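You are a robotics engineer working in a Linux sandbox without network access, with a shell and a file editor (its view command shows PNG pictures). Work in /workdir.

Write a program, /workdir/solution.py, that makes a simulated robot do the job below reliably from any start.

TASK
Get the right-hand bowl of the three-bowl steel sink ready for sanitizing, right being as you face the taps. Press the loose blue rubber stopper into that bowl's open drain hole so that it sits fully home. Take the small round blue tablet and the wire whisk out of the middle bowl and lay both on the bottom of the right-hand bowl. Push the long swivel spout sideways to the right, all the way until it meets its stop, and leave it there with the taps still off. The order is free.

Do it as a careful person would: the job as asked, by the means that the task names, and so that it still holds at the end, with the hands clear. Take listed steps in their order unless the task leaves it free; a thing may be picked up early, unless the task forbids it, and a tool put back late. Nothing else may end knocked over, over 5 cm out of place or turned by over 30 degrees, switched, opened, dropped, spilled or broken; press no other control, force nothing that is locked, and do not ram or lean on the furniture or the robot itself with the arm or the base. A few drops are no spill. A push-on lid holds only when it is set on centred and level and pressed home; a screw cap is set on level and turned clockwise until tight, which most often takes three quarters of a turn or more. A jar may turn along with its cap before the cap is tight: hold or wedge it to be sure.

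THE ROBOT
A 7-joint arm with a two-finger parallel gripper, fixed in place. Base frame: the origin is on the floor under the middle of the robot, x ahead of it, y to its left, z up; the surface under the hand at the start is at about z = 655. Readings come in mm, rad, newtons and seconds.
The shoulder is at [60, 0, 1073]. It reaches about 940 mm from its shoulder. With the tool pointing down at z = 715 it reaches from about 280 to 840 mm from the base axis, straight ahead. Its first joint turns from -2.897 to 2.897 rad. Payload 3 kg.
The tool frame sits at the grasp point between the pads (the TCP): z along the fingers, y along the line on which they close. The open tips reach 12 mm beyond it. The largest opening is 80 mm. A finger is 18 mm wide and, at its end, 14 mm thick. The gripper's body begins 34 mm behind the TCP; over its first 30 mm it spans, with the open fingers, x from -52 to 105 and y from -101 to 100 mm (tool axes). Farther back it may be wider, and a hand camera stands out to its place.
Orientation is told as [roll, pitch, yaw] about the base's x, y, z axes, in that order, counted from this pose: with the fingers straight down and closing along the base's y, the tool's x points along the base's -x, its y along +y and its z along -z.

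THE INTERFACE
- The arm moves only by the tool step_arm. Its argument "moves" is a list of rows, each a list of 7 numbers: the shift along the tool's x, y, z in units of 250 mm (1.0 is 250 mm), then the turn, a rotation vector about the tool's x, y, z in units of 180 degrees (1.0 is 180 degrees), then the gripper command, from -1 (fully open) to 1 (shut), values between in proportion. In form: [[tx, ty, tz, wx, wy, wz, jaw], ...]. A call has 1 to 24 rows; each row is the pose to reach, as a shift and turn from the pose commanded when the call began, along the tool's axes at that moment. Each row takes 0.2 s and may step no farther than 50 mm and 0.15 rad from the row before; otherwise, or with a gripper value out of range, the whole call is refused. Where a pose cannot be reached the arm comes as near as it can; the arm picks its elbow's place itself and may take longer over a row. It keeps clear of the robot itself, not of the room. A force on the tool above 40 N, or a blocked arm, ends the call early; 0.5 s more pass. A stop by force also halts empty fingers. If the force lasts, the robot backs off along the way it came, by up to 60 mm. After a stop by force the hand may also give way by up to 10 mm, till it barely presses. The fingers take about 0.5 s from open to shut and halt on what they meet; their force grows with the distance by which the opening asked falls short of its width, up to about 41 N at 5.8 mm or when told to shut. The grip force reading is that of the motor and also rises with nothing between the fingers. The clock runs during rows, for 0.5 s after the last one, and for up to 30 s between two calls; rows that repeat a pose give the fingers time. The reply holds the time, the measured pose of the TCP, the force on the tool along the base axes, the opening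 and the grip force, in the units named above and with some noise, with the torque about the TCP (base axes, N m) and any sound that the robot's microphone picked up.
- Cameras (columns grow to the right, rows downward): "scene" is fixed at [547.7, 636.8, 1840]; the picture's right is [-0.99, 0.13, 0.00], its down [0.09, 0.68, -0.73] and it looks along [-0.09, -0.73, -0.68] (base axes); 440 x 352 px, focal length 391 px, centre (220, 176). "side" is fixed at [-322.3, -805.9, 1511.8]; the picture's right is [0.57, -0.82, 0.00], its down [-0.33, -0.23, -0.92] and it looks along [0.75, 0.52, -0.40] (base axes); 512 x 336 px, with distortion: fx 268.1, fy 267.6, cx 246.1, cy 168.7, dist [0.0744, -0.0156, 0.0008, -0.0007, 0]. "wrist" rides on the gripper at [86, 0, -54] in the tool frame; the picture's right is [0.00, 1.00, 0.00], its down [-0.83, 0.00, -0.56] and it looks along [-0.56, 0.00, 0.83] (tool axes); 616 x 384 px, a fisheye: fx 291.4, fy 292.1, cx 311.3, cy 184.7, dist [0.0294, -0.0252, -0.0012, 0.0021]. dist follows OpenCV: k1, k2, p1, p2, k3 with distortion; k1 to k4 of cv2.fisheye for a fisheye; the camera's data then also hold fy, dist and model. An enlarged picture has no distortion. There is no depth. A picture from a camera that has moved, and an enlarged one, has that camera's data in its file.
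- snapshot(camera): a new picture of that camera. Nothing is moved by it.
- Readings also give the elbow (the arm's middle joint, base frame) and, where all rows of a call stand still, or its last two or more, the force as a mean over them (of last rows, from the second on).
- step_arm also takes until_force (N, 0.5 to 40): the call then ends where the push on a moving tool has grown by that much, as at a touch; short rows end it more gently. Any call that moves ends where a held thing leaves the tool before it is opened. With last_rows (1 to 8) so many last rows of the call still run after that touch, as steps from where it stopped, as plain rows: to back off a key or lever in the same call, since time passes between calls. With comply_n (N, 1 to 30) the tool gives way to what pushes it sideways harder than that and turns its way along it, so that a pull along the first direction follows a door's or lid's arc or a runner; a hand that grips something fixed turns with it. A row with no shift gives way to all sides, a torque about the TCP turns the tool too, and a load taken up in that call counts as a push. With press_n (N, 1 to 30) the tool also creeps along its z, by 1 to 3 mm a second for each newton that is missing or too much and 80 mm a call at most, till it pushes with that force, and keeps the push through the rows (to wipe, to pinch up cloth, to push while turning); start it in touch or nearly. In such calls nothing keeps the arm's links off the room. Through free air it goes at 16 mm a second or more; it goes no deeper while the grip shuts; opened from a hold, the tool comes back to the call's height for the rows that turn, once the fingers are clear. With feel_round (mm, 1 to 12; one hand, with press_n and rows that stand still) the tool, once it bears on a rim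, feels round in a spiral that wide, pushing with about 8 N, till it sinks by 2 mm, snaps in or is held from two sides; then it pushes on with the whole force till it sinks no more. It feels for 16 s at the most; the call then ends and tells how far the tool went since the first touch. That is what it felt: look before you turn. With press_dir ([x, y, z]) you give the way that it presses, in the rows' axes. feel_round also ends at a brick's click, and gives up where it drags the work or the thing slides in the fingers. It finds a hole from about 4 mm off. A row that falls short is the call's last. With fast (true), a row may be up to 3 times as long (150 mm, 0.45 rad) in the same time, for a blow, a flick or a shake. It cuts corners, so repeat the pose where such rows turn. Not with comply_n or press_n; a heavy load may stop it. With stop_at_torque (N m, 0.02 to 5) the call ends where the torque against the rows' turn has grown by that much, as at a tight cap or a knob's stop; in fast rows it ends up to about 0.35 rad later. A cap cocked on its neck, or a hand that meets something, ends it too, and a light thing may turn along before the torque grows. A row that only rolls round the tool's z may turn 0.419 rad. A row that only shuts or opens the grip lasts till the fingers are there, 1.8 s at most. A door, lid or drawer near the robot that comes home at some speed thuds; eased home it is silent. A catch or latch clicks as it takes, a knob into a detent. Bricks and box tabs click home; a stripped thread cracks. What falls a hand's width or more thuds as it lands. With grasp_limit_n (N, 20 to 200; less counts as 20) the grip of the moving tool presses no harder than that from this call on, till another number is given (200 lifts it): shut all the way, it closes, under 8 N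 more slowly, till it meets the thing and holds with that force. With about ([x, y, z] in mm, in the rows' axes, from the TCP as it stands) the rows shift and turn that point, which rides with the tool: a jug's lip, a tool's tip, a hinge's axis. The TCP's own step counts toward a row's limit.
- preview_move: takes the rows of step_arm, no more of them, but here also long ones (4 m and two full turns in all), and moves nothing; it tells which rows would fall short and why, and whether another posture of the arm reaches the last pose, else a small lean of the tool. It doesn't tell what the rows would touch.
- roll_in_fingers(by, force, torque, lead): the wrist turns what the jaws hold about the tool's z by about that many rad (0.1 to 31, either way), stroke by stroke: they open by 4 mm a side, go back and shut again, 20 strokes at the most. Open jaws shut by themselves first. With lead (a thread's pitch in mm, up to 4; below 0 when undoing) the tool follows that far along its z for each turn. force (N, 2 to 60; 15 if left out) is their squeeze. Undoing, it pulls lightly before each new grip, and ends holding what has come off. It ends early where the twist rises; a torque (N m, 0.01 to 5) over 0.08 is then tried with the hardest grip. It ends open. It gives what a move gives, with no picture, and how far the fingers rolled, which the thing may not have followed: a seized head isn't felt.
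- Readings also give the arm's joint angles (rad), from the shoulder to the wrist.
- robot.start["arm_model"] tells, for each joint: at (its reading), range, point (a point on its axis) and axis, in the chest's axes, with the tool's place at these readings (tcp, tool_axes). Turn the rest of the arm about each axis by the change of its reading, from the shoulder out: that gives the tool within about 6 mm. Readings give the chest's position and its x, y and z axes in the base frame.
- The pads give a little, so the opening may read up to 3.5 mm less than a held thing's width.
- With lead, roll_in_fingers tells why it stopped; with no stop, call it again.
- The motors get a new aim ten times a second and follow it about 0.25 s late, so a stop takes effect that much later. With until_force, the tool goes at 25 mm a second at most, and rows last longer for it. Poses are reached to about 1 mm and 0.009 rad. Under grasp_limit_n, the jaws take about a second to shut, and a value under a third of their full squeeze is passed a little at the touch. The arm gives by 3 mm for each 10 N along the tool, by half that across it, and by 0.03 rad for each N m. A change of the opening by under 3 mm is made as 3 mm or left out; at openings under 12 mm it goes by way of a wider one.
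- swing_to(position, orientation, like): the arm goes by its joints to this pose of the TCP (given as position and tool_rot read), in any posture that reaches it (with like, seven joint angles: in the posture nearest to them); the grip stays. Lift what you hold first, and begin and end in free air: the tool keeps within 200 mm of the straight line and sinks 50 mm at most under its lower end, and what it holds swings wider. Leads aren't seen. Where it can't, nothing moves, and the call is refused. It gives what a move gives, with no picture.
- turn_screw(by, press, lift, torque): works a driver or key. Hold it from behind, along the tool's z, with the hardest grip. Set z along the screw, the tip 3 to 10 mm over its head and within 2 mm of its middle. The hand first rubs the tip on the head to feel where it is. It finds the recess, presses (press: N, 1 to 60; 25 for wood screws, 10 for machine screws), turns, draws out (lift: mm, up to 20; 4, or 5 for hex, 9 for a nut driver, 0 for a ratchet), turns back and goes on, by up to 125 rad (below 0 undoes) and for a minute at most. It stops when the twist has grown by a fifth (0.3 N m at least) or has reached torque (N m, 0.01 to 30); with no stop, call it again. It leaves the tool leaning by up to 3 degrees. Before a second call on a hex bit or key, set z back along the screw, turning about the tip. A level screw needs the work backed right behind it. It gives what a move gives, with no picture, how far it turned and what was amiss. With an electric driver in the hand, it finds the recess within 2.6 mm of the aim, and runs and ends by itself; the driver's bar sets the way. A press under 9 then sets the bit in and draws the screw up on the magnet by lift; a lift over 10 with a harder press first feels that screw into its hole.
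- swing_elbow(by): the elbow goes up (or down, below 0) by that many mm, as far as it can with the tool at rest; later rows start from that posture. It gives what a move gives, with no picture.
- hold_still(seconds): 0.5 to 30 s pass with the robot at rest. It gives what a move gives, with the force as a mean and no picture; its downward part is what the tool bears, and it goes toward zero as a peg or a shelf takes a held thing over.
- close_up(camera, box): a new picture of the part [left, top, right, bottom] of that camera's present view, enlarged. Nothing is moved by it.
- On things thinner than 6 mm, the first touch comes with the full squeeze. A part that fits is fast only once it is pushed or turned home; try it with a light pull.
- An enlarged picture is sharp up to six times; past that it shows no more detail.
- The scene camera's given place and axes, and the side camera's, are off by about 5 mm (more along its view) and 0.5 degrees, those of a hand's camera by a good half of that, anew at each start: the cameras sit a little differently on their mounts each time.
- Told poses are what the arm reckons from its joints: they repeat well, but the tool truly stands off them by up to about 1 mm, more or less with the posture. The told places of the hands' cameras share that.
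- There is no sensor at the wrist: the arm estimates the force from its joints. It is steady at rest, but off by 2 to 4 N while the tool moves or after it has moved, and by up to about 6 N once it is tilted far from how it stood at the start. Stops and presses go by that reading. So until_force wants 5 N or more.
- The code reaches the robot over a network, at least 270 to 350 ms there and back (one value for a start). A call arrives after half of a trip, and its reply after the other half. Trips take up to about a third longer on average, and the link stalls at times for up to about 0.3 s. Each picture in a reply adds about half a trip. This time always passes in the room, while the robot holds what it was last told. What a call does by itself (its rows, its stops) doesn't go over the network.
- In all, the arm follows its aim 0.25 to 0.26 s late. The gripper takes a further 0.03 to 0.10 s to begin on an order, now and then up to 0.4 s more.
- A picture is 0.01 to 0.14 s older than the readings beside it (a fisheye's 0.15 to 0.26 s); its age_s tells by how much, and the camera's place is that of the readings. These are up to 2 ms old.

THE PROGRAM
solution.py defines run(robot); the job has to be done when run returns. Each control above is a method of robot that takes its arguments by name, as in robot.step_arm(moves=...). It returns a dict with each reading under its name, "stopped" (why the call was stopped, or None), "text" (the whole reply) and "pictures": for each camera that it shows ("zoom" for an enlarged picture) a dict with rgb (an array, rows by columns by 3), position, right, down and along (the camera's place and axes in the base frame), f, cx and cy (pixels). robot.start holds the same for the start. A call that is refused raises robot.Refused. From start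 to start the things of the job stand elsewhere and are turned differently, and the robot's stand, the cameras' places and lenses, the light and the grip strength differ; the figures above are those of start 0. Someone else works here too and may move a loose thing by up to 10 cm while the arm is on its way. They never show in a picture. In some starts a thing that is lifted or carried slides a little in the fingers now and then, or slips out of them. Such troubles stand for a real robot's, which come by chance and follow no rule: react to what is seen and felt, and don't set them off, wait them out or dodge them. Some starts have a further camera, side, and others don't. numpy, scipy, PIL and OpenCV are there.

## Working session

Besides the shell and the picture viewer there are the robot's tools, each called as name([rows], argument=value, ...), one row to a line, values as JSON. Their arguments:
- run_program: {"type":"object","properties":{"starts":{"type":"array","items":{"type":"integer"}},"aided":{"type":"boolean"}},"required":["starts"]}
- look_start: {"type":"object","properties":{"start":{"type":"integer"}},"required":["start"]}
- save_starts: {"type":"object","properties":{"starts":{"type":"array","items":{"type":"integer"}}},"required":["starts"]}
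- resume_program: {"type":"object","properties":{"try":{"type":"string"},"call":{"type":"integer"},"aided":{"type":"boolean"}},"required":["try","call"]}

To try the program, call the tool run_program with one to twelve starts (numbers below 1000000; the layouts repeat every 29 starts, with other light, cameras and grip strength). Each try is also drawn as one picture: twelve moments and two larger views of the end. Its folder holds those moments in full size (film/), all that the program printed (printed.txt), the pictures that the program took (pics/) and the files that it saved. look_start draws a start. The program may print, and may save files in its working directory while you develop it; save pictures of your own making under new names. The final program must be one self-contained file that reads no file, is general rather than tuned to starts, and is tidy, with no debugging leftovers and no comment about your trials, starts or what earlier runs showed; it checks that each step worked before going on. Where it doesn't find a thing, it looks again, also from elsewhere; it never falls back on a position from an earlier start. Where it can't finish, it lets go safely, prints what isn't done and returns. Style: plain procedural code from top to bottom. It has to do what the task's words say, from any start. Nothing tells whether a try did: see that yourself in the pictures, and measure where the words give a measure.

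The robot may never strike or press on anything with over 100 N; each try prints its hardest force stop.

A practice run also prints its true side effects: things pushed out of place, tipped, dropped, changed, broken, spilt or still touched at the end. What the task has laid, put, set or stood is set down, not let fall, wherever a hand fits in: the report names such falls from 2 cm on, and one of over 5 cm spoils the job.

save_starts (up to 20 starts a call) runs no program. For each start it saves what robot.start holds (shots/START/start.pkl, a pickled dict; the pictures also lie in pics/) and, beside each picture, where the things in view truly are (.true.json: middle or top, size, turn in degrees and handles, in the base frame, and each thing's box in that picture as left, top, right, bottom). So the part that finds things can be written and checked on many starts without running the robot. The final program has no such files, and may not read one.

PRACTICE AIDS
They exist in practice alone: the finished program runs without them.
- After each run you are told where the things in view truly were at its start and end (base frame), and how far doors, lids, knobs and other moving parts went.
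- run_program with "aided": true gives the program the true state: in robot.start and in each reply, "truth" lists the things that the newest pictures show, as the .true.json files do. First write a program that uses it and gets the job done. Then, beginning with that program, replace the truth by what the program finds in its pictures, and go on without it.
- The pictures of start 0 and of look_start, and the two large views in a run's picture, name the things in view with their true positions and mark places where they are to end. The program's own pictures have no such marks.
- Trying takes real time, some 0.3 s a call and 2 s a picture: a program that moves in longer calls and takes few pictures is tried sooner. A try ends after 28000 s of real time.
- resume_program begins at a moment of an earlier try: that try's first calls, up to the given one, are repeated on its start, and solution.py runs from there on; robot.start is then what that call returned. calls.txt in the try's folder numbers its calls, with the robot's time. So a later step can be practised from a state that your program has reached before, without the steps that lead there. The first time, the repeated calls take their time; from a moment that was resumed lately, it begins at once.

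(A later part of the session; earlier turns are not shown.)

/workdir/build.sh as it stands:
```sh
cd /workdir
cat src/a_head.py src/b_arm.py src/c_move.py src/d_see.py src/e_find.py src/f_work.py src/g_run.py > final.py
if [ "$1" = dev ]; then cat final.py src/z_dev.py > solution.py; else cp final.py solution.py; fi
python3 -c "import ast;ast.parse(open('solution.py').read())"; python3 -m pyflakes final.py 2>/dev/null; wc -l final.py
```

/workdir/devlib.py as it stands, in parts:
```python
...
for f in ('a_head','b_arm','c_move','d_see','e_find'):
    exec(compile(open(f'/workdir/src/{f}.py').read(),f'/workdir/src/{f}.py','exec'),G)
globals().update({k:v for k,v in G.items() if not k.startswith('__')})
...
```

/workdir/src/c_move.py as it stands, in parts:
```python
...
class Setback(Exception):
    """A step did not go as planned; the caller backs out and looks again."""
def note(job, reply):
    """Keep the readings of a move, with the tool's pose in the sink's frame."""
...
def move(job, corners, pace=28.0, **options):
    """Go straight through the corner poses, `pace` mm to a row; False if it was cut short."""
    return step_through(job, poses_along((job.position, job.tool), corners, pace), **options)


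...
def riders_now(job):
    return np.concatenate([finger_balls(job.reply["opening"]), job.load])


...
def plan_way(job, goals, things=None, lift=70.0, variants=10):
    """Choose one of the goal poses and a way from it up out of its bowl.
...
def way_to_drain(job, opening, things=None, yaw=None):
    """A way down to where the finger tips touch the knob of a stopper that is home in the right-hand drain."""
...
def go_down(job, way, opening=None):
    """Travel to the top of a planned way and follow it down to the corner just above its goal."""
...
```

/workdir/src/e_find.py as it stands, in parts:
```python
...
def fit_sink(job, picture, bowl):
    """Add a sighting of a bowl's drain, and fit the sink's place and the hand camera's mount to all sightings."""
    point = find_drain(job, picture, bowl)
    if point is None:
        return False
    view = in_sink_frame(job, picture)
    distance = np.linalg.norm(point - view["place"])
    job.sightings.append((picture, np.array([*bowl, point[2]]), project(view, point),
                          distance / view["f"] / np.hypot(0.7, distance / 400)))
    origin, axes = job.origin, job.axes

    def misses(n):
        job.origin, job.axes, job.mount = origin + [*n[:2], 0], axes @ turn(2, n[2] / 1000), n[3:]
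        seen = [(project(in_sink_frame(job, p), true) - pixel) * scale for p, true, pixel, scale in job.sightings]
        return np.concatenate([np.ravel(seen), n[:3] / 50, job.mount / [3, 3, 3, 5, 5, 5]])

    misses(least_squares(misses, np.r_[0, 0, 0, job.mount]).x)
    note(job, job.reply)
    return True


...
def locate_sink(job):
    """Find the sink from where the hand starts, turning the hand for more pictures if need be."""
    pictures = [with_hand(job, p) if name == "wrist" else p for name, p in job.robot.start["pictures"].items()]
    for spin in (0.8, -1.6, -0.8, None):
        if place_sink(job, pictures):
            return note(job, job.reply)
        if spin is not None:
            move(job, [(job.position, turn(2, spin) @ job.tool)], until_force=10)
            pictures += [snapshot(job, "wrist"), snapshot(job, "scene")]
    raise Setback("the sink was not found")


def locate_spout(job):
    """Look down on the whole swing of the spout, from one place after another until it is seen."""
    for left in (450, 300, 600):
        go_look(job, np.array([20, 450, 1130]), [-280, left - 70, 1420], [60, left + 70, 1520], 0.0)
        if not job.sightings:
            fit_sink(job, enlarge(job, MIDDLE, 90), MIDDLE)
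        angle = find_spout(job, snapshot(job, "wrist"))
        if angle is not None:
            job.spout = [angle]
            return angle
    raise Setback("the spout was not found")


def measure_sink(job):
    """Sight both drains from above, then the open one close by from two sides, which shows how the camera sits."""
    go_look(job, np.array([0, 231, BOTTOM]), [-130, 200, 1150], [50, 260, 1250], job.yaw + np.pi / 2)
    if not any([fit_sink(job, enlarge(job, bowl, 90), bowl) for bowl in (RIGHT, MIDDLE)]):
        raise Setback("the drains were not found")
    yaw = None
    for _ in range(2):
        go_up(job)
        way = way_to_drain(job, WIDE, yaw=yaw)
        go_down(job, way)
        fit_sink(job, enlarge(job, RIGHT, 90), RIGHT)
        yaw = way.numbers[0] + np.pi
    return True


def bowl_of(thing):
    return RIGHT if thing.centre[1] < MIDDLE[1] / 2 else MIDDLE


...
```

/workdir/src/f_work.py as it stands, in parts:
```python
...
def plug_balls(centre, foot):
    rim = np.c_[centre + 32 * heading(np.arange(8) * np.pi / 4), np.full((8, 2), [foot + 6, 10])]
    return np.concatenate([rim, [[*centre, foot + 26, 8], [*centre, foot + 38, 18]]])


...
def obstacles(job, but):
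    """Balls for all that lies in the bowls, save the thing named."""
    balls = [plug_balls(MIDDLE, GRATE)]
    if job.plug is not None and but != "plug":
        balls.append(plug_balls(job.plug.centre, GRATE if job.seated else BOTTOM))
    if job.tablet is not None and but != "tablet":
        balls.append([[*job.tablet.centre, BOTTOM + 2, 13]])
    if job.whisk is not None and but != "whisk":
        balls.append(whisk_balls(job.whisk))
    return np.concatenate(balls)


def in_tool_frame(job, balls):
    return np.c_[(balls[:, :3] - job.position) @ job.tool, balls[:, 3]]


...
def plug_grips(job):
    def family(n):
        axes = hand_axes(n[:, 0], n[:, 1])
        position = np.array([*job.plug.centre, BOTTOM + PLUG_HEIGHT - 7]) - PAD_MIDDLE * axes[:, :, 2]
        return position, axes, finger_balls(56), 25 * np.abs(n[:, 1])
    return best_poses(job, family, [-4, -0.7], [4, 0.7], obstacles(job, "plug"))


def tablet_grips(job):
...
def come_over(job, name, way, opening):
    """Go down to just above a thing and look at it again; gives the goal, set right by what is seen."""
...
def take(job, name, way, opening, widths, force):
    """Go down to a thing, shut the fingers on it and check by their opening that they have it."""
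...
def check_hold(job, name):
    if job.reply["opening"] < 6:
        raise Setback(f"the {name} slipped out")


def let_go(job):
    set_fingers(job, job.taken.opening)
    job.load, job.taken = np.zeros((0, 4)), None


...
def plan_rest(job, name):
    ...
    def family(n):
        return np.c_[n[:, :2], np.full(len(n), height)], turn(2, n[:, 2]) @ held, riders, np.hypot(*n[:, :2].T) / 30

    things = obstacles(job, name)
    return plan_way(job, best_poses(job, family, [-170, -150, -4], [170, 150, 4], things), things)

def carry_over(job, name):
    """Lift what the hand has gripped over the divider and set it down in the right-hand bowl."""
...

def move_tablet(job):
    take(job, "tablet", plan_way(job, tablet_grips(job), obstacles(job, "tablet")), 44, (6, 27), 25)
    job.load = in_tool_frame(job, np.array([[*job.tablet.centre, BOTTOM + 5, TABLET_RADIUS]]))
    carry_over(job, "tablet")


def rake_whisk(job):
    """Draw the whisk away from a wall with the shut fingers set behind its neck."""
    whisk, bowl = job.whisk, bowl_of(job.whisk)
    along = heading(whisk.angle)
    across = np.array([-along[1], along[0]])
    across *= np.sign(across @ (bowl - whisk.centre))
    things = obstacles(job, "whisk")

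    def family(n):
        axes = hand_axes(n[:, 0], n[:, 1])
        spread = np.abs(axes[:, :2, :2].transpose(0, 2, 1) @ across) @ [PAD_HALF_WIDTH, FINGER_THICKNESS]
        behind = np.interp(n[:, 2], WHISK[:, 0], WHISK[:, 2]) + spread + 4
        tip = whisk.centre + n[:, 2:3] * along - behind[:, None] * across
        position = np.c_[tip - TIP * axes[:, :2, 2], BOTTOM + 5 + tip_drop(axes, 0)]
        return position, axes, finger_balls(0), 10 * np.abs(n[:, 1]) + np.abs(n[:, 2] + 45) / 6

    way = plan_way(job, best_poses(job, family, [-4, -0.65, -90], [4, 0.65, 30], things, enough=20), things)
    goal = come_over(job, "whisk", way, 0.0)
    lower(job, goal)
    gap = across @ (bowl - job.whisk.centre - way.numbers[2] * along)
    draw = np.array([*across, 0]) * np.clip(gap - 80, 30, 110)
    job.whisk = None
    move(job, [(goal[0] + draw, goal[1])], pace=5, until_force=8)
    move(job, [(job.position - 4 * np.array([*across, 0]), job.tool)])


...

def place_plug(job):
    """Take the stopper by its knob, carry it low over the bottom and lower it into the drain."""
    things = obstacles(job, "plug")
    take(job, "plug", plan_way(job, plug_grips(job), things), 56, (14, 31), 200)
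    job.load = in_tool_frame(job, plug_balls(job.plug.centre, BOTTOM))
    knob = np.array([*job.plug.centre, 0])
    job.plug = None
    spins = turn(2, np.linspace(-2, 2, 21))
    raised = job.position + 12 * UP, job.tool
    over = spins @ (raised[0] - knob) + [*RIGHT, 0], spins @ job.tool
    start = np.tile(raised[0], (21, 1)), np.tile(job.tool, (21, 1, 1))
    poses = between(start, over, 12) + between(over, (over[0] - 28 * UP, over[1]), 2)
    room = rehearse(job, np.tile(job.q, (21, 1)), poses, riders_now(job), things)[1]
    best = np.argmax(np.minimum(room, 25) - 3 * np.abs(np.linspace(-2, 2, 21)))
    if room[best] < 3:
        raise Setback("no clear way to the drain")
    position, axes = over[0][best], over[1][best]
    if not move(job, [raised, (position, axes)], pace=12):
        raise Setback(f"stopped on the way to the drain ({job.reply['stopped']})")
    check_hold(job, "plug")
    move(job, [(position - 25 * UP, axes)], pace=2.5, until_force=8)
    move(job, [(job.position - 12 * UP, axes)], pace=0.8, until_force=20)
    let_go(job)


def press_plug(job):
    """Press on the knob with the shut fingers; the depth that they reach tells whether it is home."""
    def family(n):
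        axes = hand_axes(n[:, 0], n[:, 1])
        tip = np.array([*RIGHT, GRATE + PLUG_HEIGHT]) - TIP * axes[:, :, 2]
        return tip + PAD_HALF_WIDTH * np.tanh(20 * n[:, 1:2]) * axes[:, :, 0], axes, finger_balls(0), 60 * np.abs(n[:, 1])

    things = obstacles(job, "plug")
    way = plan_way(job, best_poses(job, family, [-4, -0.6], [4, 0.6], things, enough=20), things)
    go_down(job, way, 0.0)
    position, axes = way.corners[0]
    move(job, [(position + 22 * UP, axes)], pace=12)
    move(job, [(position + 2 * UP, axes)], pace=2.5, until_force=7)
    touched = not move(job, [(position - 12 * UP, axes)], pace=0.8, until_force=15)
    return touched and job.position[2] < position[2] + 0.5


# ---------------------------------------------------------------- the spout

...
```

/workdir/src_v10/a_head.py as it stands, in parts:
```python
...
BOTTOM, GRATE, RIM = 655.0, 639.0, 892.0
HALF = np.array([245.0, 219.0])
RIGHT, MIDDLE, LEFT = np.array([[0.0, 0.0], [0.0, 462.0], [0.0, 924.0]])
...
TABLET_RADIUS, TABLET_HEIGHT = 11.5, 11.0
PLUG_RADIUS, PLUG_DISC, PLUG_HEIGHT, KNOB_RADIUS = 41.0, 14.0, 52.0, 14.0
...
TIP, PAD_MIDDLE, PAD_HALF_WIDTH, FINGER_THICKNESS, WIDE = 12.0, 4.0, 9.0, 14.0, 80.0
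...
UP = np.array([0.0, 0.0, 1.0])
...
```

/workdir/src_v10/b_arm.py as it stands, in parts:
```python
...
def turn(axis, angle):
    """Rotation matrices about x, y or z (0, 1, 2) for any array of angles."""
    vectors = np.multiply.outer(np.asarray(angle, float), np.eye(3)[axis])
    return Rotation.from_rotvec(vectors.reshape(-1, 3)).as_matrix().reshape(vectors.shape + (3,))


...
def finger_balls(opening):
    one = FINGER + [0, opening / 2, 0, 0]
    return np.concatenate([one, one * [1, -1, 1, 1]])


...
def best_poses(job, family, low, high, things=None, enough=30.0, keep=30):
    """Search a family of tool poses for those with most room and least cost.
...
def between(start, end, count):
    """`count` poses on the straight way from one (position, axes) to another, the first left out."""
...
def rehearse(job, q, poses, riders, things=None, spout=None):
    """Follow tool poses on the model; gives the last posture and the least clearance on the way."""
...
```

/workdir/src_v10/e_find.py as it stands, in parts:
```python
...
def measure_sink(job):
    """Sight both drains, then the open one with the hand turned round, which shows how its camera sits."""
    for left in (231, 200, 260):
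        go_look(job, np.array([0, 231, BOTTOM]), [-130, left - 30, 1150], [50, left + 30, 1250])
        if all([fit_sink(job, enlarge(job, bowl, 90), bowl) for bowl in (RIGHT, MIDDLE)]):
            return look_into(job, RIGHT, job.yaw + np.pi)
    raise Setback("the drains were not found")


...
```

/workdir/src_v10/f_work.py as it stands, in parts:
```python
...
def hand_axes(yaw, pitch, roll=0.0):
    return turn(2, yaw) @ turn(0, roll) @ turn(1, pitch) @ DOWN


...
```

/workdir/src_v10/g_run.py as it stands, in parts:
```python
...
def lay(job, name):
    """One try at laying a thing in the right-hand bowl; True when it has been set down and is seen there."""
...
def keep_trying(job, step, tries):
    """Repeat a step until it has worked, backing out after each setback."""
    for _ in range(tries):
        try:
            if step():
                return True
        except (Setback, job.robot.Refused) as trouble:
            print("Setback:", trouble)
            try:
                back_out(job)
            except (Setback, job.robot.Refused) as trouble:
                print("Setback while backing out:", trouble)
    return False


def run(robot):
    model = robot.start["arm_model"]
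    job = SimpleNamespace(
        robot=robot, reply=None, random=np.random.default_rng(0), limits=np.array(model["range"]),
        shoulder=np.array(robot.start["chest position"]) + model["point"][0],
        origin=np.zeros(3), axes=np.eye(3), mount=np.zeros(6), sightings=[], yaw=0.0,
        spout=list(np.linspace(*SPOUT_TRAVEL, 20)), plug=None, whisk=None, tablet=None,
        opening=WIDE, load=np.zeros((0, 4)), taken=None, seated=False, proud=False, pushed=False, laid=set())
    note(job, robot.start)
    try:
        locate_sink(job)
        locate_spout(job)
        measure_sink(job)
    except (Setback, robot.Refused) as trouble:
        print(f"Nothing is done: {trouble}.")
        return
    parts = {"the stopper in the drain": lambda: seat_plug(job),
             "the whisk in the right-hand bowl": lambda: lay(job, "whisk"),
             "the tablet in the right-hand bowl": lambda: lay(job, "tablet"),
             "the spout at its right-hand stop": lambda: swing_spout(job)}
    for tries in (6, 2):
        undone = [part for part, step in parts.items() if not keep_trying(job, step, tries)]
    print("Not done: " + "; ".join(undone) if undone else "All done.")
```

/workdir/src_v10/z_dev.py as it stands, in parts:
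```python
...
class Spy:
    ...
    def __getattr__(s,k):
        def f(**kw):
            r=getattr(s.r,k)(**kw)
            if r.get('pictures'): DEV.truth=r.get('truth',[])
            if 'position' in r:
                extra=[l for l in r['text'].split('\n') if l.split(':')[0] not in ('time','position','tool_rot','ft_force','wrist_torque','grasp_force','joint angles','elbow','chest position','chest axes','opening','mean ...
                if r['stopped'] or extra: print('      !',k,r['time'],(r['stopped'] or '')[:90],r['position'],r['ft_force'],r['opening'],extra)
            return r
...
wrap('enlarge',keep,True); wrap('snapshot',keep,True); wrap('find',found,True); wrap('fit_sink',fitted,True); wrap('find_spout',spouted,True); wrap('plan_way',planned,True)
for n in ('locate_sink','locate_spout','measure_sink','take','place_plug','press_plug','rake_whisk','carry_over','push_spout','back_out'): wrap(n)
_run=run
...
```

```bash
cd /workdir && python3 - <<'EOF'
def sub(f,a,b,n=1):
    s=open(f'src/{f}.py').read(); assert s.count(a)>=1,(f,a); open(f'src/{f}.py','w').write(s.replace(a,b) if n==0 else s.replace(a,b,n))
sub('e_find','job.yaw + np.pi / 2)','job.yaw + np.pi)')
sub('f_work','plug_balls(job.plug.centre, GRATE if job.seated else BOTTOM)','plug_balls(job.plug.centre, job.plug.foot)')
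sub('f_work','np.array([*job.plug.centre, BOTTOM + PLUG_HEIGHT - 7])','np.array([*job.plug.centre, job.plug.foot + PLUG_HEIGHT - 7])')
sub('f_work','''        return np.c_[n[:, :2], np.full(len(n), height)], turn(2, n[:, 2]) @ held, riders, np.hypot(*n[:, :2].T) / 30

    things = obstacles(job, name)
''','''        cost = np.abs(np.hypot(*n[:, :2].T) - 110) / 30
        return np.c_[n[:, :2], np.full(len(n), height)], turn(2, n[:, 2]) @ held, riders, cost

    things = np.concatenate([obstacles(job, name), [[*RIGHT, GRATE, 55]]])
''')
sub('f_work','np.clip(gap - 80, 30, 110)','np.clip(gap - 42, 30, 110)')
sub('f_work','[-4, -0.65, -90], [4, 0.65, 30]','[-4, -0.65, -120], [4, 0.65, 40]')
s=open('src/f_work.py').read()
a=s.index('def place_plug'); b=s.index('# ---------------------------------------------------------------- the spout')
s=s[:a]+'''def place_plug(job):
    """Take the stopper by its knob, carry it over the bottom, and lower and press it into the drain."""
    things = obstacles(job, "plug")
    take(job, "plug", plan_way(job, plug_grips(job), things), 56, (14, 31), 200)
    job.load = in_tool_frame(job, plug_balls(job.plug.centre, job.plug.foot))
    knob, depth = np.array([*job.plug.centre, job.plug.foot - GRATE]), BOTTOM - job.plug.foot
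    job.plug = None
    angle, lift = (x.ravel() for x in np.meshgrid(np.linspace(-2, 2, 21), [15, 70]))
    raised = job.position + (depth + lift)[:, None] * UP, np.tile(job.tool, (len(lift), 1, 1))
    home = turn(2, angle) @ (job.position - knob) + [*RIGHT, 0], turn(2, angle) @ job.tool
    over = np.c_[home[0][:, :2], raised[0][:, 2]], home[1]
    poses = [raised] + between(raised, over, 12) + between(over, home, 3)
    room = rehearse(job, np.tile(job.q, (len(lift), 1)), poses, riders_now(job), things)[1]
    best = np.argmax(np.minimum(room, 25) - 3 * np.abs(angle) - lift / 6)
    if room[best] < 3:
        raise Setback("no clear way to the drain")
    position, axes = home[0][best], home[1][best]
    if not move(job, [(raised[0][best], job.tool), (over[0][best], axes), (position + 28 * UP, axes)], pace=12):
        raise Setback(f"stopped on the way to the drain ({job.reply['stopped']})")
    check_hold(job, "plug")
    move(job, [(position + 3 * UP, axes)], pace=2.5, until_force=8)
    move(job, [(job.position - 12 * UP, axes)], pace=0.8, until_force=20)
    let_go(job)


def press_plug(job):
    """Press on the knob with the shut fingers; True if they come down freely to its height when it is home."""
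    way = way_to_drain(job, 0.0, obstacles(job, "plug"))
    go_down(job, way, 0.0)
    position, axes = way.corners[0]
    for _ in range(2):
        move(job, [(position + 22 * UP, axes)], pace=12)
        free = move(job, [(position, axes)], pace=2, until_force=7)
        move(job, [(position - 10 * UP, axes)], pace=1, until_force=20)
        if free:
            return True
    return False


'''+s[b:]
a=s.index('def move_tablet'); b=s.index('def rake_whisk')
s=s[:a]+'''def drag_tablet(job):
    """Draw the tablet away from a wall under the tips of the shut fingers."""
    centre, things = job.tablet.centre, obstacles(job, "tablet")
    inward = (bowl_of(job.tablet) - centre) * (np.abs(bowl_of(job.tablet) - centre) > HALF - 110)
    if not inward.any():
        raise Setback("no room for the hand at the tablet")
    inward = np.array([*inward, 0]) / np.linalg.norm(inward)

    def family(n):
        axes = hand_axes(n[:, 0], n[:, 1])
        tips = np.array([*centre, BOTTOM + TABLET_HEIGHT]) + 2 * inward
        edge = PAD_HALF_WIDTH * np.tanh(20 * n[:, 1:2]) * axes[:, :, 0]
        return tips + edge - TIP * axes[:, :, 2], axes, finger_balls(0) - [0, 0, 0, 3], 10 * np.abs(n[:, 1])

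    way = plan_way(job, best_poses(job, family, [-4, -0.8], [4, 0.8], things, enough=20), things)
    position, axes = come_over(job, "tablet", way, 0.0)
    job.tablet = None
    move(job, [(position - 2 * UP, axes)], pace=1.5, until_force=8)
    move(job, [(position - 2 * UP + 55 * inward, axes)], pace=3, until_force=15)


def move_tablet(job):
    way = plan_way(job, tablet_grips(job), obstacles(job, "tablet"))
    if way.room < 6:
        return drag_tablet(job)
    take(job, "tablet", way, 44, (6, 27), 25)
    job.load = in_tool_frame(job, np.array([[*job.tablet.centre, BOTTOM + 5, TABLET_RADIUS]]))
    carry_over(job, "tablet")


'''+s[b:]
open('src/f_work.py','w').write(s)

s=open('src/g_run.py').read()
a=s.index('    try:\n        locate_sink(job)'); 
s=s[:a]+'''    if not all(keep_trying(job, step, 3) for step in (locate_sink, locate_spout, measure_sink)):
        print("Nothing is done: the sink could not be measured.")
        return
    parts = {"the stopper in the drain": seat_plug,
             "the tablet in the right-hand bowl": lambda job: lay(job, "tablet"),
             "the whisk in the right-hand bowl": lambda job: lay(job, "whisk"),
             "the spout at its right-hand stop": swing_spout}
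    for tries in (7, 4):
        undone = [part for part, step in parts.items() if not keep_trying(job, step, tries)]
    print("Not done: " + "; ".join(undone) if undone else "All done.")
'''
s=s.replace('            if step():','            if step(job):')
open('src/g_run.py','w').write(s)
sub('e_find','''            return note(job, job.reply)
        if spin''','''            note(job, job.reply)
            return True
        if spin''')
sub('e_find','''            job.spout = [angle]
            return angle''','''            job.spout = [angle]
            return True''')
sub('z_dev','''            if 'position' in r:''','''            if k=='swing_to' and np.abs(np.array(r['joint angles'])-kw['like']).max()>0.15: print('      swing',np.round(kw['like'],2),r['joint angles'])
            if 'position' in r:''')
sub('z_dev',"'rake_whisk',","'rake_whisk','drag_tablet',")
EOF
sh build.sh dev
```

```text
1211 final.py
```

run_program(starts=[7,21,11,22], aided=true)

```text
start 7: the program ran to its end; ended at 317 s after 122 calls; force stops 0; side effects: none; picture: runs/012_start7/film.png
truly, at the start (base frame, mm): sink stopper middle [149.0, -774.0, 681.0], turned 19.0 degrees; sanitize sink drain top [-4.0, -720.0, 639.0], turned -135.0 degrees; sanitizer tablet middle [156.0, -489.0, 660.0], turned -145.0 degrees; sanitize sink top [-4.0, -720.0, 655.0], turned -135.0 degrees; whisk middle [425.0, -491.0, 682.0], turned 30.0 degrees; sink spout middle [483.0, -396.0, 1142.0], turned to -45.0 degrees (shut -52.0, open 52.0)
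truly, at the end (base frame, mm): sink stopper middle [-3.0, -723.0, 665.0], turned 18.0 degrees; sanitize sink drain top [-4.0, -720.0, 639.0], turned -135.0 degrees; sanitizer tablet middle [-111.0, -708.0, 660.0], turned -4.0 degrees; sanitize sink top [-4.0, -720.0, 655.0], turned -135.0 degrees; whisk middle [-47.0, -796.0, 682.0], turned -18.0 degrees; sink spout middle [308.0, -581.0, 1142.0], turned to 52.0 degrees (shut -52.0, open 52.0)
truly, parts that move: sink spout turns from -52 (shut) to 52 (open) degrees: -45 at the start, -45 to 52 on the way, 52 at the end; cold tap turns from 0 (shut) to 90 (open) degrees: 0 at the start, 0 to 0 on the way, 0 at the end; hot tap turns from 0 (shut) to 90 (open) degrees: 0 at the start, 0 to 0 on the way, 0 at the end; presoak button slides from 0 (shut) to 4 (open) mm: -0 at the start, -0 to -0 on the way, -0 at the end
7.]), 0) true (array([ 37., 307.]), 660, 0) ('err', array([0.6, 0.4]), 0.0)
  take ['tablet'] ->  t 162.6 [ 38.5 308.9 670.7] 21.9
    way [-85.56 -67.97   2.63] room 35.4 37.5
  carry_over ['tablet'] ->  t 187.2 [-85.6 -67.5 670. ] 43.5
    find plug 0.88 seen (array([ 3., -2.]), 0) true (array([ 3., -0.]), 665, 0) ('err', array([ 0.1, -2. ]), 0.0)
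    find tablet 0.98 seen (array([-84., -66.]), 0) true (array([-84., -66.]), 660, 0) ('err', array([-0. , -0.6]), 0.0)
      swing [-0.25 -0.   -0.74  1.99 -0.05  1.5  -0.21] [-0.881, 0.0, -0.11, 1.993, -0.045, 1.496, -0.216]
    find whisk [0.23 1.   0.57] seen (array([145., 466.]), 74) true (array([142., 466.]), 682, 0) ('err', array([ 2.4, -0.5]), -0.9)
    way [ -0.52  -0.    -0.17 -55.72] room 24.4 40.5
    find whisk [0.36 0.9  0.61] seen (array([145., 466.]), 75) true (array([142., 466.]), 682, 0) ('err', array([ 2.4, -0.8]), 0.1)
  take ['whisk'] ->  t 222.4 [129.4 412.3 674.5] 19.2
    way [ -19.62 -105.85   -0.83] room 25.8 39.2
      swing [-1.34  0.05 -0.06  2.11 -0.04  0.83 -1.48] [-1.089, 0.056, -0.305, 2.112, -0.026, 0.834, -1.487]
  carry_over ['whisk'] ->  t 245.6 [ -19.4 -105.4  674.2] 44.1
    find plug 0.88 seen (array([ 3., -2.]), 0) true (array([ 3., -0.]), 665, 0) ('err', array([ 0.1, -2. ]), 0.0)
    find whisk [0.28 1.   0.56] seen (array([ 24., -85.]), 27) true (array([ 24., -83.]), 682, 0) ('err', array([ 0.5, -2.5]), 0.5)
    find tablet 0.98 seen (array([-84., -66.]), 0) true (array([-84., -66.]), 660, 0) ('err', array([ 0. , -0.5]), 0.0)
      swing [-1.12 -0.02  0.53  1.65  0.01  1.52 -0.78] [-0.946, -0.026, 0.358, 1.655, 0.0, 1.515, -0.777]
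      ! step_arm 297.1 stopped in row 6: the force on the tool changed by as much as was asked; the commanded pos [211.1, -565.6, 1183.8] [-0.2, 5.1, -0.1] 0.0 []
      ! step_arm 298.8 stopped in row 4: the force on the tool changed by as much as was asked; the commanded pos [211.1, -565.9, 1183.9] [-3.1, 6.6, 1.2] 0.0 []
  push_spout [] ->  t 301.2 [  35.8  275.  1244.6] 0.0
    spout -50.8 [0.74 0.34] [-50.1]
  locate_spout [] -> True t 307.5 [ -26.1  449.6 1399.1] 80.1
    find plug 0.88 seen (array([ 3., -1.]), 0) true (array([ 3., -0.]), 665, 0) ('err', array([ 0.1, -1.3]), 0.0)
    find whisk [0.28 1.   0.56] seen (array([ 25., -85.]), 27) true (array([ 24., -83.]), 682, 0) ('err', array([ 1.1, -1.9]), 0.5)
    find tablet 0.98 seen (array([-84., -66.]), 0) true (array([-84., -66.]), 660, 0) ('err', array([ 0.1, -0. ]), 0.0)
All done.

start 21: the program ran to its end; ended at 312 s after 121 calls; force stops 0; side effects: none; picture: runs/012_start21/film.png
truly, at the start (base frame, mm): sink stopper middle [761.0, -38.0, 681.0], turned -178.0 degrees; sanitize sink drain top [791.0, 67.0, 639.0], turned -45.0 degrees; sanitizer tablet middle [609.0, 266.0, 660.0], turned 154.0 degrees; sanitize sink top [791.0, 67.0, 655.0], turned -45.0 degrees; whisk middle [607.0, 451.0, 682.0], turned 122.0 degrees; sink spout middle [467.0, 554.0, 1142.0], turned to -45.0 degrees (shut -52.0, open 52.0)
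truly, at the end (base frame, mm): sink stopper middle [789.0, 67.0, 665.0], turned -178.0 degrees; sanitize sink drain top [791.0, 67.0, 639.0], turned -45.0 degrees; sanitizer tablet middle [701.0, -5.0, 660.0], turned 9.0 degrees; sanitize sink top [791.0, 67.0, 655.0], turned -45.0 degrees; whisk middle [814.0, -36.0, 682.0], turned 21.0 degrees; sink spout middle [652.0, 379.0, 1142.0], turned to 52.0 degrees (shut -52.0, open 52.0)
truly, parts that move: sink spout turns from -52 (shut) to 52 (open) degrees: -45 at the start, -45 to 52 on the way, 52 at the end; cold tap turns from 0 (shut) to 90 (open) degrees: 0 at the start, 0 to 0 on the way, 0 at the end; hot tap turns from 0 (shut) to 90 (open) degrees: 0 at the start, 0 to 0 on the way, 0 at the end; presoak button slides from 0 (shut) to 4 (open) mm: -0 at the start, -0 to -0 on the way, -0 at the end
 1.   0.52] seen (array([143., 401.]), 78) true (array([145., 401.]), 682, 0) ('err', array([-1.8,  0.3]), 0.8)
    find tablet 0.98 seen (array([ 13., 270.]), 0) true (array([ 15., 269.]), 660, 0) ('err', array([-2.5,  1.1]), 0.0)
    way [-1.58 -0.55] room 9.8 23.4
    find tablet 0.83 seen (array([ 13., 272.]), 0) true (array([ 15., 269.]), 660, 0) ('err', array([-1.7,  2.5]), 0.0)
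  take ['tablet'] ->  t 143.1 [ 13.9 274.6 670.9] 21.7
    way [-108.35    7.93    3.84] room 11.5 52.0
  carry_over ['tablet'] ->  t 170.9 [-108.1    8.   673.3] 44.3
    find plug 0.89 seen (array([-1.,  2.]), 0) true (array([1., 1.]), 665, 0) ('err', array([-2.3,  1. ]), 0.0)
    find tablet 0.99 seen (array([-114.,   13.]), 0) true (array([-112.,   13.]), 660, 0) ('err', array([-2.2,  0.4]), 0.0)
    find whisk [0.22 1.   0.56] seen (array([143., 403.]), 78) true (array([145., 401.]), 682, 0) ('err', array([-1.8,  1.9]), 0.6)
    way [  0.92   0.01   0.14 -55.28] room 20.3 40.6
    find whisk [0.37 0.64 0.57] seen (array([145., 401.]), 78) true (array([145., 401.]), 682, 0) ('err', array([-0.2, -0.1]), 1.1)
  take ['whisk'] ->  t 210.6 [132.1 348.  674.1] 19.2
    way [-103.21  -67.81   -1.78] room 28.8 31.8
  carry_over ['whisk'] ->  t 238.3 [-103.8  -68.   673.9] 44.3
    find plug 0.89 seen (array([-2.,  2.]), 0) true (array([1., 1.]), 665, 0) ('err', array([-2.8,  0.9]), 0.0)
    find whisk [0.29 1.   0.6 ] seen (array([-55., -92.]), 337) true (array([-54., -89.]), 682, 0) ('err', array([-1.2, -2.4]), 0.8)
    find tablet 0.99 seen (array([-114.,   13.]), 0) true (array([-112.,   13.]), 660, 0) ('err', array([-2.5,  0.3]), 0.0)
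      ! step_arm 292.0 stopped in row 9: the force on the tool changed by as much as was asked; the commanded pos [636.1, 281.0, 1184.4] [-5.3, -1.4, 0.5] 0.0 []
      ! step_arm 294.1 stopped in row 7: the force on the tool changed by as much as was asked; the commanded pos [637.1, 281.0, 1184.3] [-10.1, -1.6, 0.1] 0.0 []
  push_spout [] ->  t 296.5 [  36.8  270.6 1243.3] 0.0
    spout -50.3 [0.69 0.29] [-50.1]
  locate_spout [] -> True t 302.2 [ -37.5  447.4 1398. ] 79.7
    find plug 0.9 seen (array([-2.,  2.]), 0) true (array([1., 1.]), 665, 0) ('err', array([-2.9,  0.7]), 0.0)
    find whisk [0.29 1.   0.59] seen (array([-56., -91.]), 336) true (array([-54., -89.]), 682, 0) ('err', array([-1.9, -2.1]), 0.6)
    find tablet 0.99 seen (array([-114.,   13.]), 0) true (array([-112.,   13.]), 660, 0) ('err', array([-2.3,  0.4]), 0.0)
All done.

start 11: the program ran to its end; ended at 415 s after 161 calls; force stops 1, the hardest at 40 N; side effects: none; picture: runs/012_start11/film.png
truly, at the start (base frame, mm): sink stopper middle [772.0, -450.0, 681.0], turned 138.0 degrees; sanitize sink drain top [606.0, -412.0, 639.0], turned -90.0 degrees; sanitizer tablet middle [698.0, -68.0, 660.0], turned 4.0 degrees; sanitize sink top [606.0, -412.0, 655.0], turned -90.0 degrees; whisk middle [799.0, 20.0, 682.0], turned -108.0 degrees; sink spout middle [722.0, 161.0, 1142.0], turned to -45.0 degrees (shut -52.0, open 52.0)
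truly, at the end (base frame, mm): sink stopper middle [610.0, -414.0, 665.0], turned 150.0 degrees; sanitize sink drain top [606.0, -412.0, 639.0], turned -90.0 degrees; sanitizer tablet middle [515.0, -474.0, 660.0], turned 141.0 degrees; sanitize sink top [606.0, -412.0, 655.0], turned -90.0 degrees; whisk middle [675.0, -361.0, 682.0], turned 130.0 degrees; sink spout middle [729.0, -93.0, 1142.0], turned to 52.0 degrees (shut -52.0, open 52.0); cold tap middle [838.0, -83.0, 1057.0], turned to 0.0 degrees (shut 0.0, open 90.0)
truly, parts that move: sink spout turns from -52 (shut) to 52 (open) degrees: -45 at the start, -45 to 52 on the way, 52 at the end; cold tap turns from 0 (shut) to 90 (open) degrees: 0 at the start, 0 to 0 on the way, 0 at the end; hot tap turns from 0 (shut) to 90 (open) degrees: 0 at the start, 0 to 0 on the way, 0 at the end; pot soap knob turns from 0 (shut) to 90 (open) degrees: 0 at the start, 0 to 0 on the way, 0 at the end; presoak button slides from 0 (shut) to 4 (open) mm: -0 at the start, -0 to -0 on the way, -0 at the end
nger there') [212.5 432.9 745.8] t 252.2
Setback: the whisk is no longer there
  back_out [] ->  t 259.4 [  12.8  423.7 1000. ] 0.0
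    find whisk [0.27 0.95 0.58] seen (array([192., 434.]), 254) true (array([193., 432.]), 682, 0) ('err', array([-1. ,  1.7]), 1.8)
    way [  0.3   -0.    -0.19 -49.45] room -50.7 -19.0
    way [ -0.01  -0.59 -26.36] room 11.0 38.4
    find whisk [0.22 0.41 0.32] seen (array([193., 432.]), 254) true (array([193., 432.]), 682, 0) ('err', array([ 0.3, -0.3]), 1.8)
      ! step_arm 286.2 stopped in row 22: the force on the tool changed by as much as was asked; the commanded po [731.8, 64.4, 676.5] [1.3, -1.0, 1.4] 0.0 []
  rake_whisk [] ->  t 287.3 [128.9 475.9 674.5] 0.0
    find whisk [0.26 1.   0.53] seen (array([ 92., 458.]), 252) true (array([ 94., 460.]), 682, 0) ('err', array([-1.4, -2.2]), 0.7)
    way [  0.88   0.    -0.   -55.25] room 35.7 37.5
      swing [ 0.1   0.03 -0.11  2.12  0.23  1.01  0.03] [0.346, 0.037, -0.361, 2.117, 0.237, 1.009, 0.019]
    find whisk [0.36 0.64 0.64] seen (array([ 94., 461.]), 251) true (array([ 94., 460.]), 682, 0) ('err', array([0.6, 1.1]), -0.2)
  take ['whisk'] ->  t 316.7 [112.5 513.5 674.8] 19.6
    way [105.51   9.35  -2.09] room 29.3 53.2
  carry_over ['whisk'] ->  t 340.4 [105.7   9.9 674.3] 44.5
    find plug 0.91 seen (array([ 3., -1.]), 0) true (array([ 2., -1.]), 665, 0) ('err', array([0.4, 0.3]), 0.0)
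    find whisk [0.23 1.   0.61] seen (array([68., 51.]), 130) true (array([68., 51.]), 682, 0) ('err', array([0.8, 0. ]), 0.6)
    find tablet 0.98 seen (array([-92., -60.]), 0) true (array([-93., -61.]), 660, 0) ('err', array([0.6, 1.1]), 0.0)
      ! step_arm 393.2 stopped in row 8: the force on the tool changed by as much as was asked; the commanded pos [650.5, -149.4, 1184.4] [-1.6, 3.3, 0.8] 0.0 []
      ! step_arm 395.5 stopped in row 7: the force on the tool changed by as much as was asked; the commanded pos [651.4, -150.2, 1184.3] [-7.7, 4.9, 1.7] 0.0 []
  push_spout [] ->  t 398.0 [  33.8  271.3 1243.1] 0.0
    spout -50.3 [0.75 0.25] [-50.1]
  locate_spout [] -> True t 405.7 [ -31.9  457.9 1400.5] 79.8
    find plug 0.88 seen (array([ 3., -2.]), 0) true (array([ 2., -1.]), 665, 0) ('err', array([ 0.5, -0.4]), 0.0)
    find whisk [0.23 1.   0.61] seen (array([67., 51.]), 131) true (array([68., 51.]), 682, 0) ('err', array([-0.2, -0.3]), 0.8)
    find tablet 0.99 seen (array([-92., -61.]), 0) true (array([-93., -61.]), 660, 0) ('err', array([0.7, 0.2]), 0.0)
All done.

start 22: the program ran to its end; ended at 323 s after 128 calls; force stops 0; side effects: none; picture: runs/012_start22/film.png
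truly, at the start (base frame, mm): sink stopper middle [618.0, -558.0, 681.0], turned 166.0 degrees; sanitize sink drain top [556.0, -462.0, 639.0], turned -90.0 degrees; sanitizer tablet middle [367.0, -35.0, 660.0], turned -43.0 degrees; sanitize sink top [556.0, -462.0, 655.0], turned -90.0 degrees; whisk middle [550.0, 146.0, 682.0], turned -19.0 degrees; sink spout middle [672.0, 111.0, 1142.0], turned to -45.0 degrees (shut -52.0, open 52.0)
truly, at the end (base frame, mm): sink stopper middle [559.0, -464.0, 665.0], turned 165.0 degrees; sanitize sink drain top [556.0, -462.0, 639.0], turned -90.0 degrees; sanitizer tablet middle [668.0, -478.0, 660.0], turned -174.0 degrees; sanitize sink top [556.0, -462.0, 655.0], turned -90.0 degrees; whisk middle [479.0, -515.0, 681.0], turned -48.0 degrees; sink spout middle [679.0, -143.0, 1142.0], turned to 52.0 degrees (shut -52.0, open 52.0); presoak button middle [691.0, -738.0, 1218.0], slid to -0.0 (shut 0.0, open 4.0)
truly, parts that move: sink spout turns from -52 (shut) to 52 (open) degrees: -45 at the start, -45 to 52 on the way, 52 at the end; cold tap turns from 0 (shut) to 90 (open) degrees: 0 at the start, 0 to 0 on the way, 0 at the end; hot tap turns from 0 (shut) to 90 (open) degrees: 0 at the start, 0 to 0 on the way, 0 at the end; presoak button slides from 0 (shut) to 4 (open) mm: -0 at the start, -0 to -0 on the way, -0 at the end; pot soap knob turns from 0 (shut) to 90 (open) degrees: 0 at the start, 0 to 0 on the way, 0 at the end
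.3 [-183.   426.8  671.3] 21.8
    way [108.61 -19.58   4.  ] room 22.6 40.2
  carry_over ['tablet'] ->  t 159.4 [108.7 -19.2 671.4] 43.7
    find plug 0.88 seen (array([ 3., -2.]), 0) true (array([ 3., -3.]), 665, 0) ('err', array([-0.4,  0.8]), 0.0)
    find tablet 0.98 seen (array([111., -16.]), 0) true (array([112., -17.]), 660, 0) ('err', array([-1. ,  1.5]), 0.0)
    find whisk [0.26 1.   0.64] seen (array([ -5., 609.]), 341) true (array([ -4., 607.]), 682, 0) ('err', array([-0.9,  1.7]), 0.4)
    way [ -0.45  -0.01  -0.16 -55.1 ] room -25.9 -25.9
    way [  1.26  -0.53 -36.  ] room 17.4 35.9
    find whisk [0.22 0.59 0.35] seen (array([ -2., 606.]), 343) true (array([ -4., 607.]), 682, 0) ('err', array([ 2.7, -0.7]), 2.3)
  rake_whisk [] ->  t 197.5 [-60.7 545.9 673.7] 0.0
    find whisk [0.27 0.88 0.62] seen (array([-31., 516.]), 351) true (array([-32., 510.]), 681, 36) ('err', array([0.9, 5.6]), -2.6)
    way [ -0.61   0.08  -0.01 -54.97] room 30.2 55.5
    find whisk [0.31 0.89 0.54] seen (array([-34., 515.]), 352) true (array([-32., 510.]), 681, 36) ('err', array([-2.1,  4.6]), -1.9)
  take ['whisk'] ->  t 227.6 [-87.9 522.1 674.4] 19.6
    way [-110.63   -7.29   -0.73] room 30.0 51.0
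  carry_over ['whisk'] ->  t 249.7 [-110.7   -7.7  674.4] 44.5
    find plug 0.9 seen (array([ 3., -2.]), 0) true (array([ 3., -3.]), 665, 0) ('err', array([-0.5,  1. ]), 0.0)
    find whisk [0.25 1.   0.6 ] seen (array([-75., -51.]), 310) true (array([-77., -54.]), 681, 36) ('err', array([1.5, 2.5]), -1.5)
    find tablet 0.99 seen (array([111., -16.]), 0) true (array([112., -17.]), 660, 0) ('err', array([-0.9,  1.7]), 0.0)
      ! step_arm 303.5 stopped in row 11: the force on the tool changed by as much as was asked; the commanded po [601.0, -200.7, 1184.3] [-3.7, 4.0, -1.3] 0.0 []
      ! step_arm 305.7 stopped in row 7: the force on the tool changed by as much as was asked; the commanded pos [601.6, -201.0, 1184.2] [-5.8, 5.3, -0.8] 0.0 []
  push_spout [] ->  t 308.2 [  36.7  268.6 1244.5] 0.0
    spout -50.8 [0.81 0.26] [-50.1]
  locate_spout [] -> True t 316.0 [ -29.6  447.4 1409.9] 80.1
    find plug 0.91 seen (array([ 3., -2.]), 0) true (array([ 3., -3.]), 665, 0) ('err', array([-0.6,  1.1]), 0.0)
    find whisk [0.25 1.   0.61] seen (array([-74., -52.]), 310) true (array([-77., -54.]), 681, 36) ('err', array([2.5, 2.2]), -1.7)
    find tablet 0.98 seen (array([111., -15.]), 0) true (array([112., -17.]), 660, 0) ('err', array([-1. ,  1.9]), 0.0)
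All done.
```

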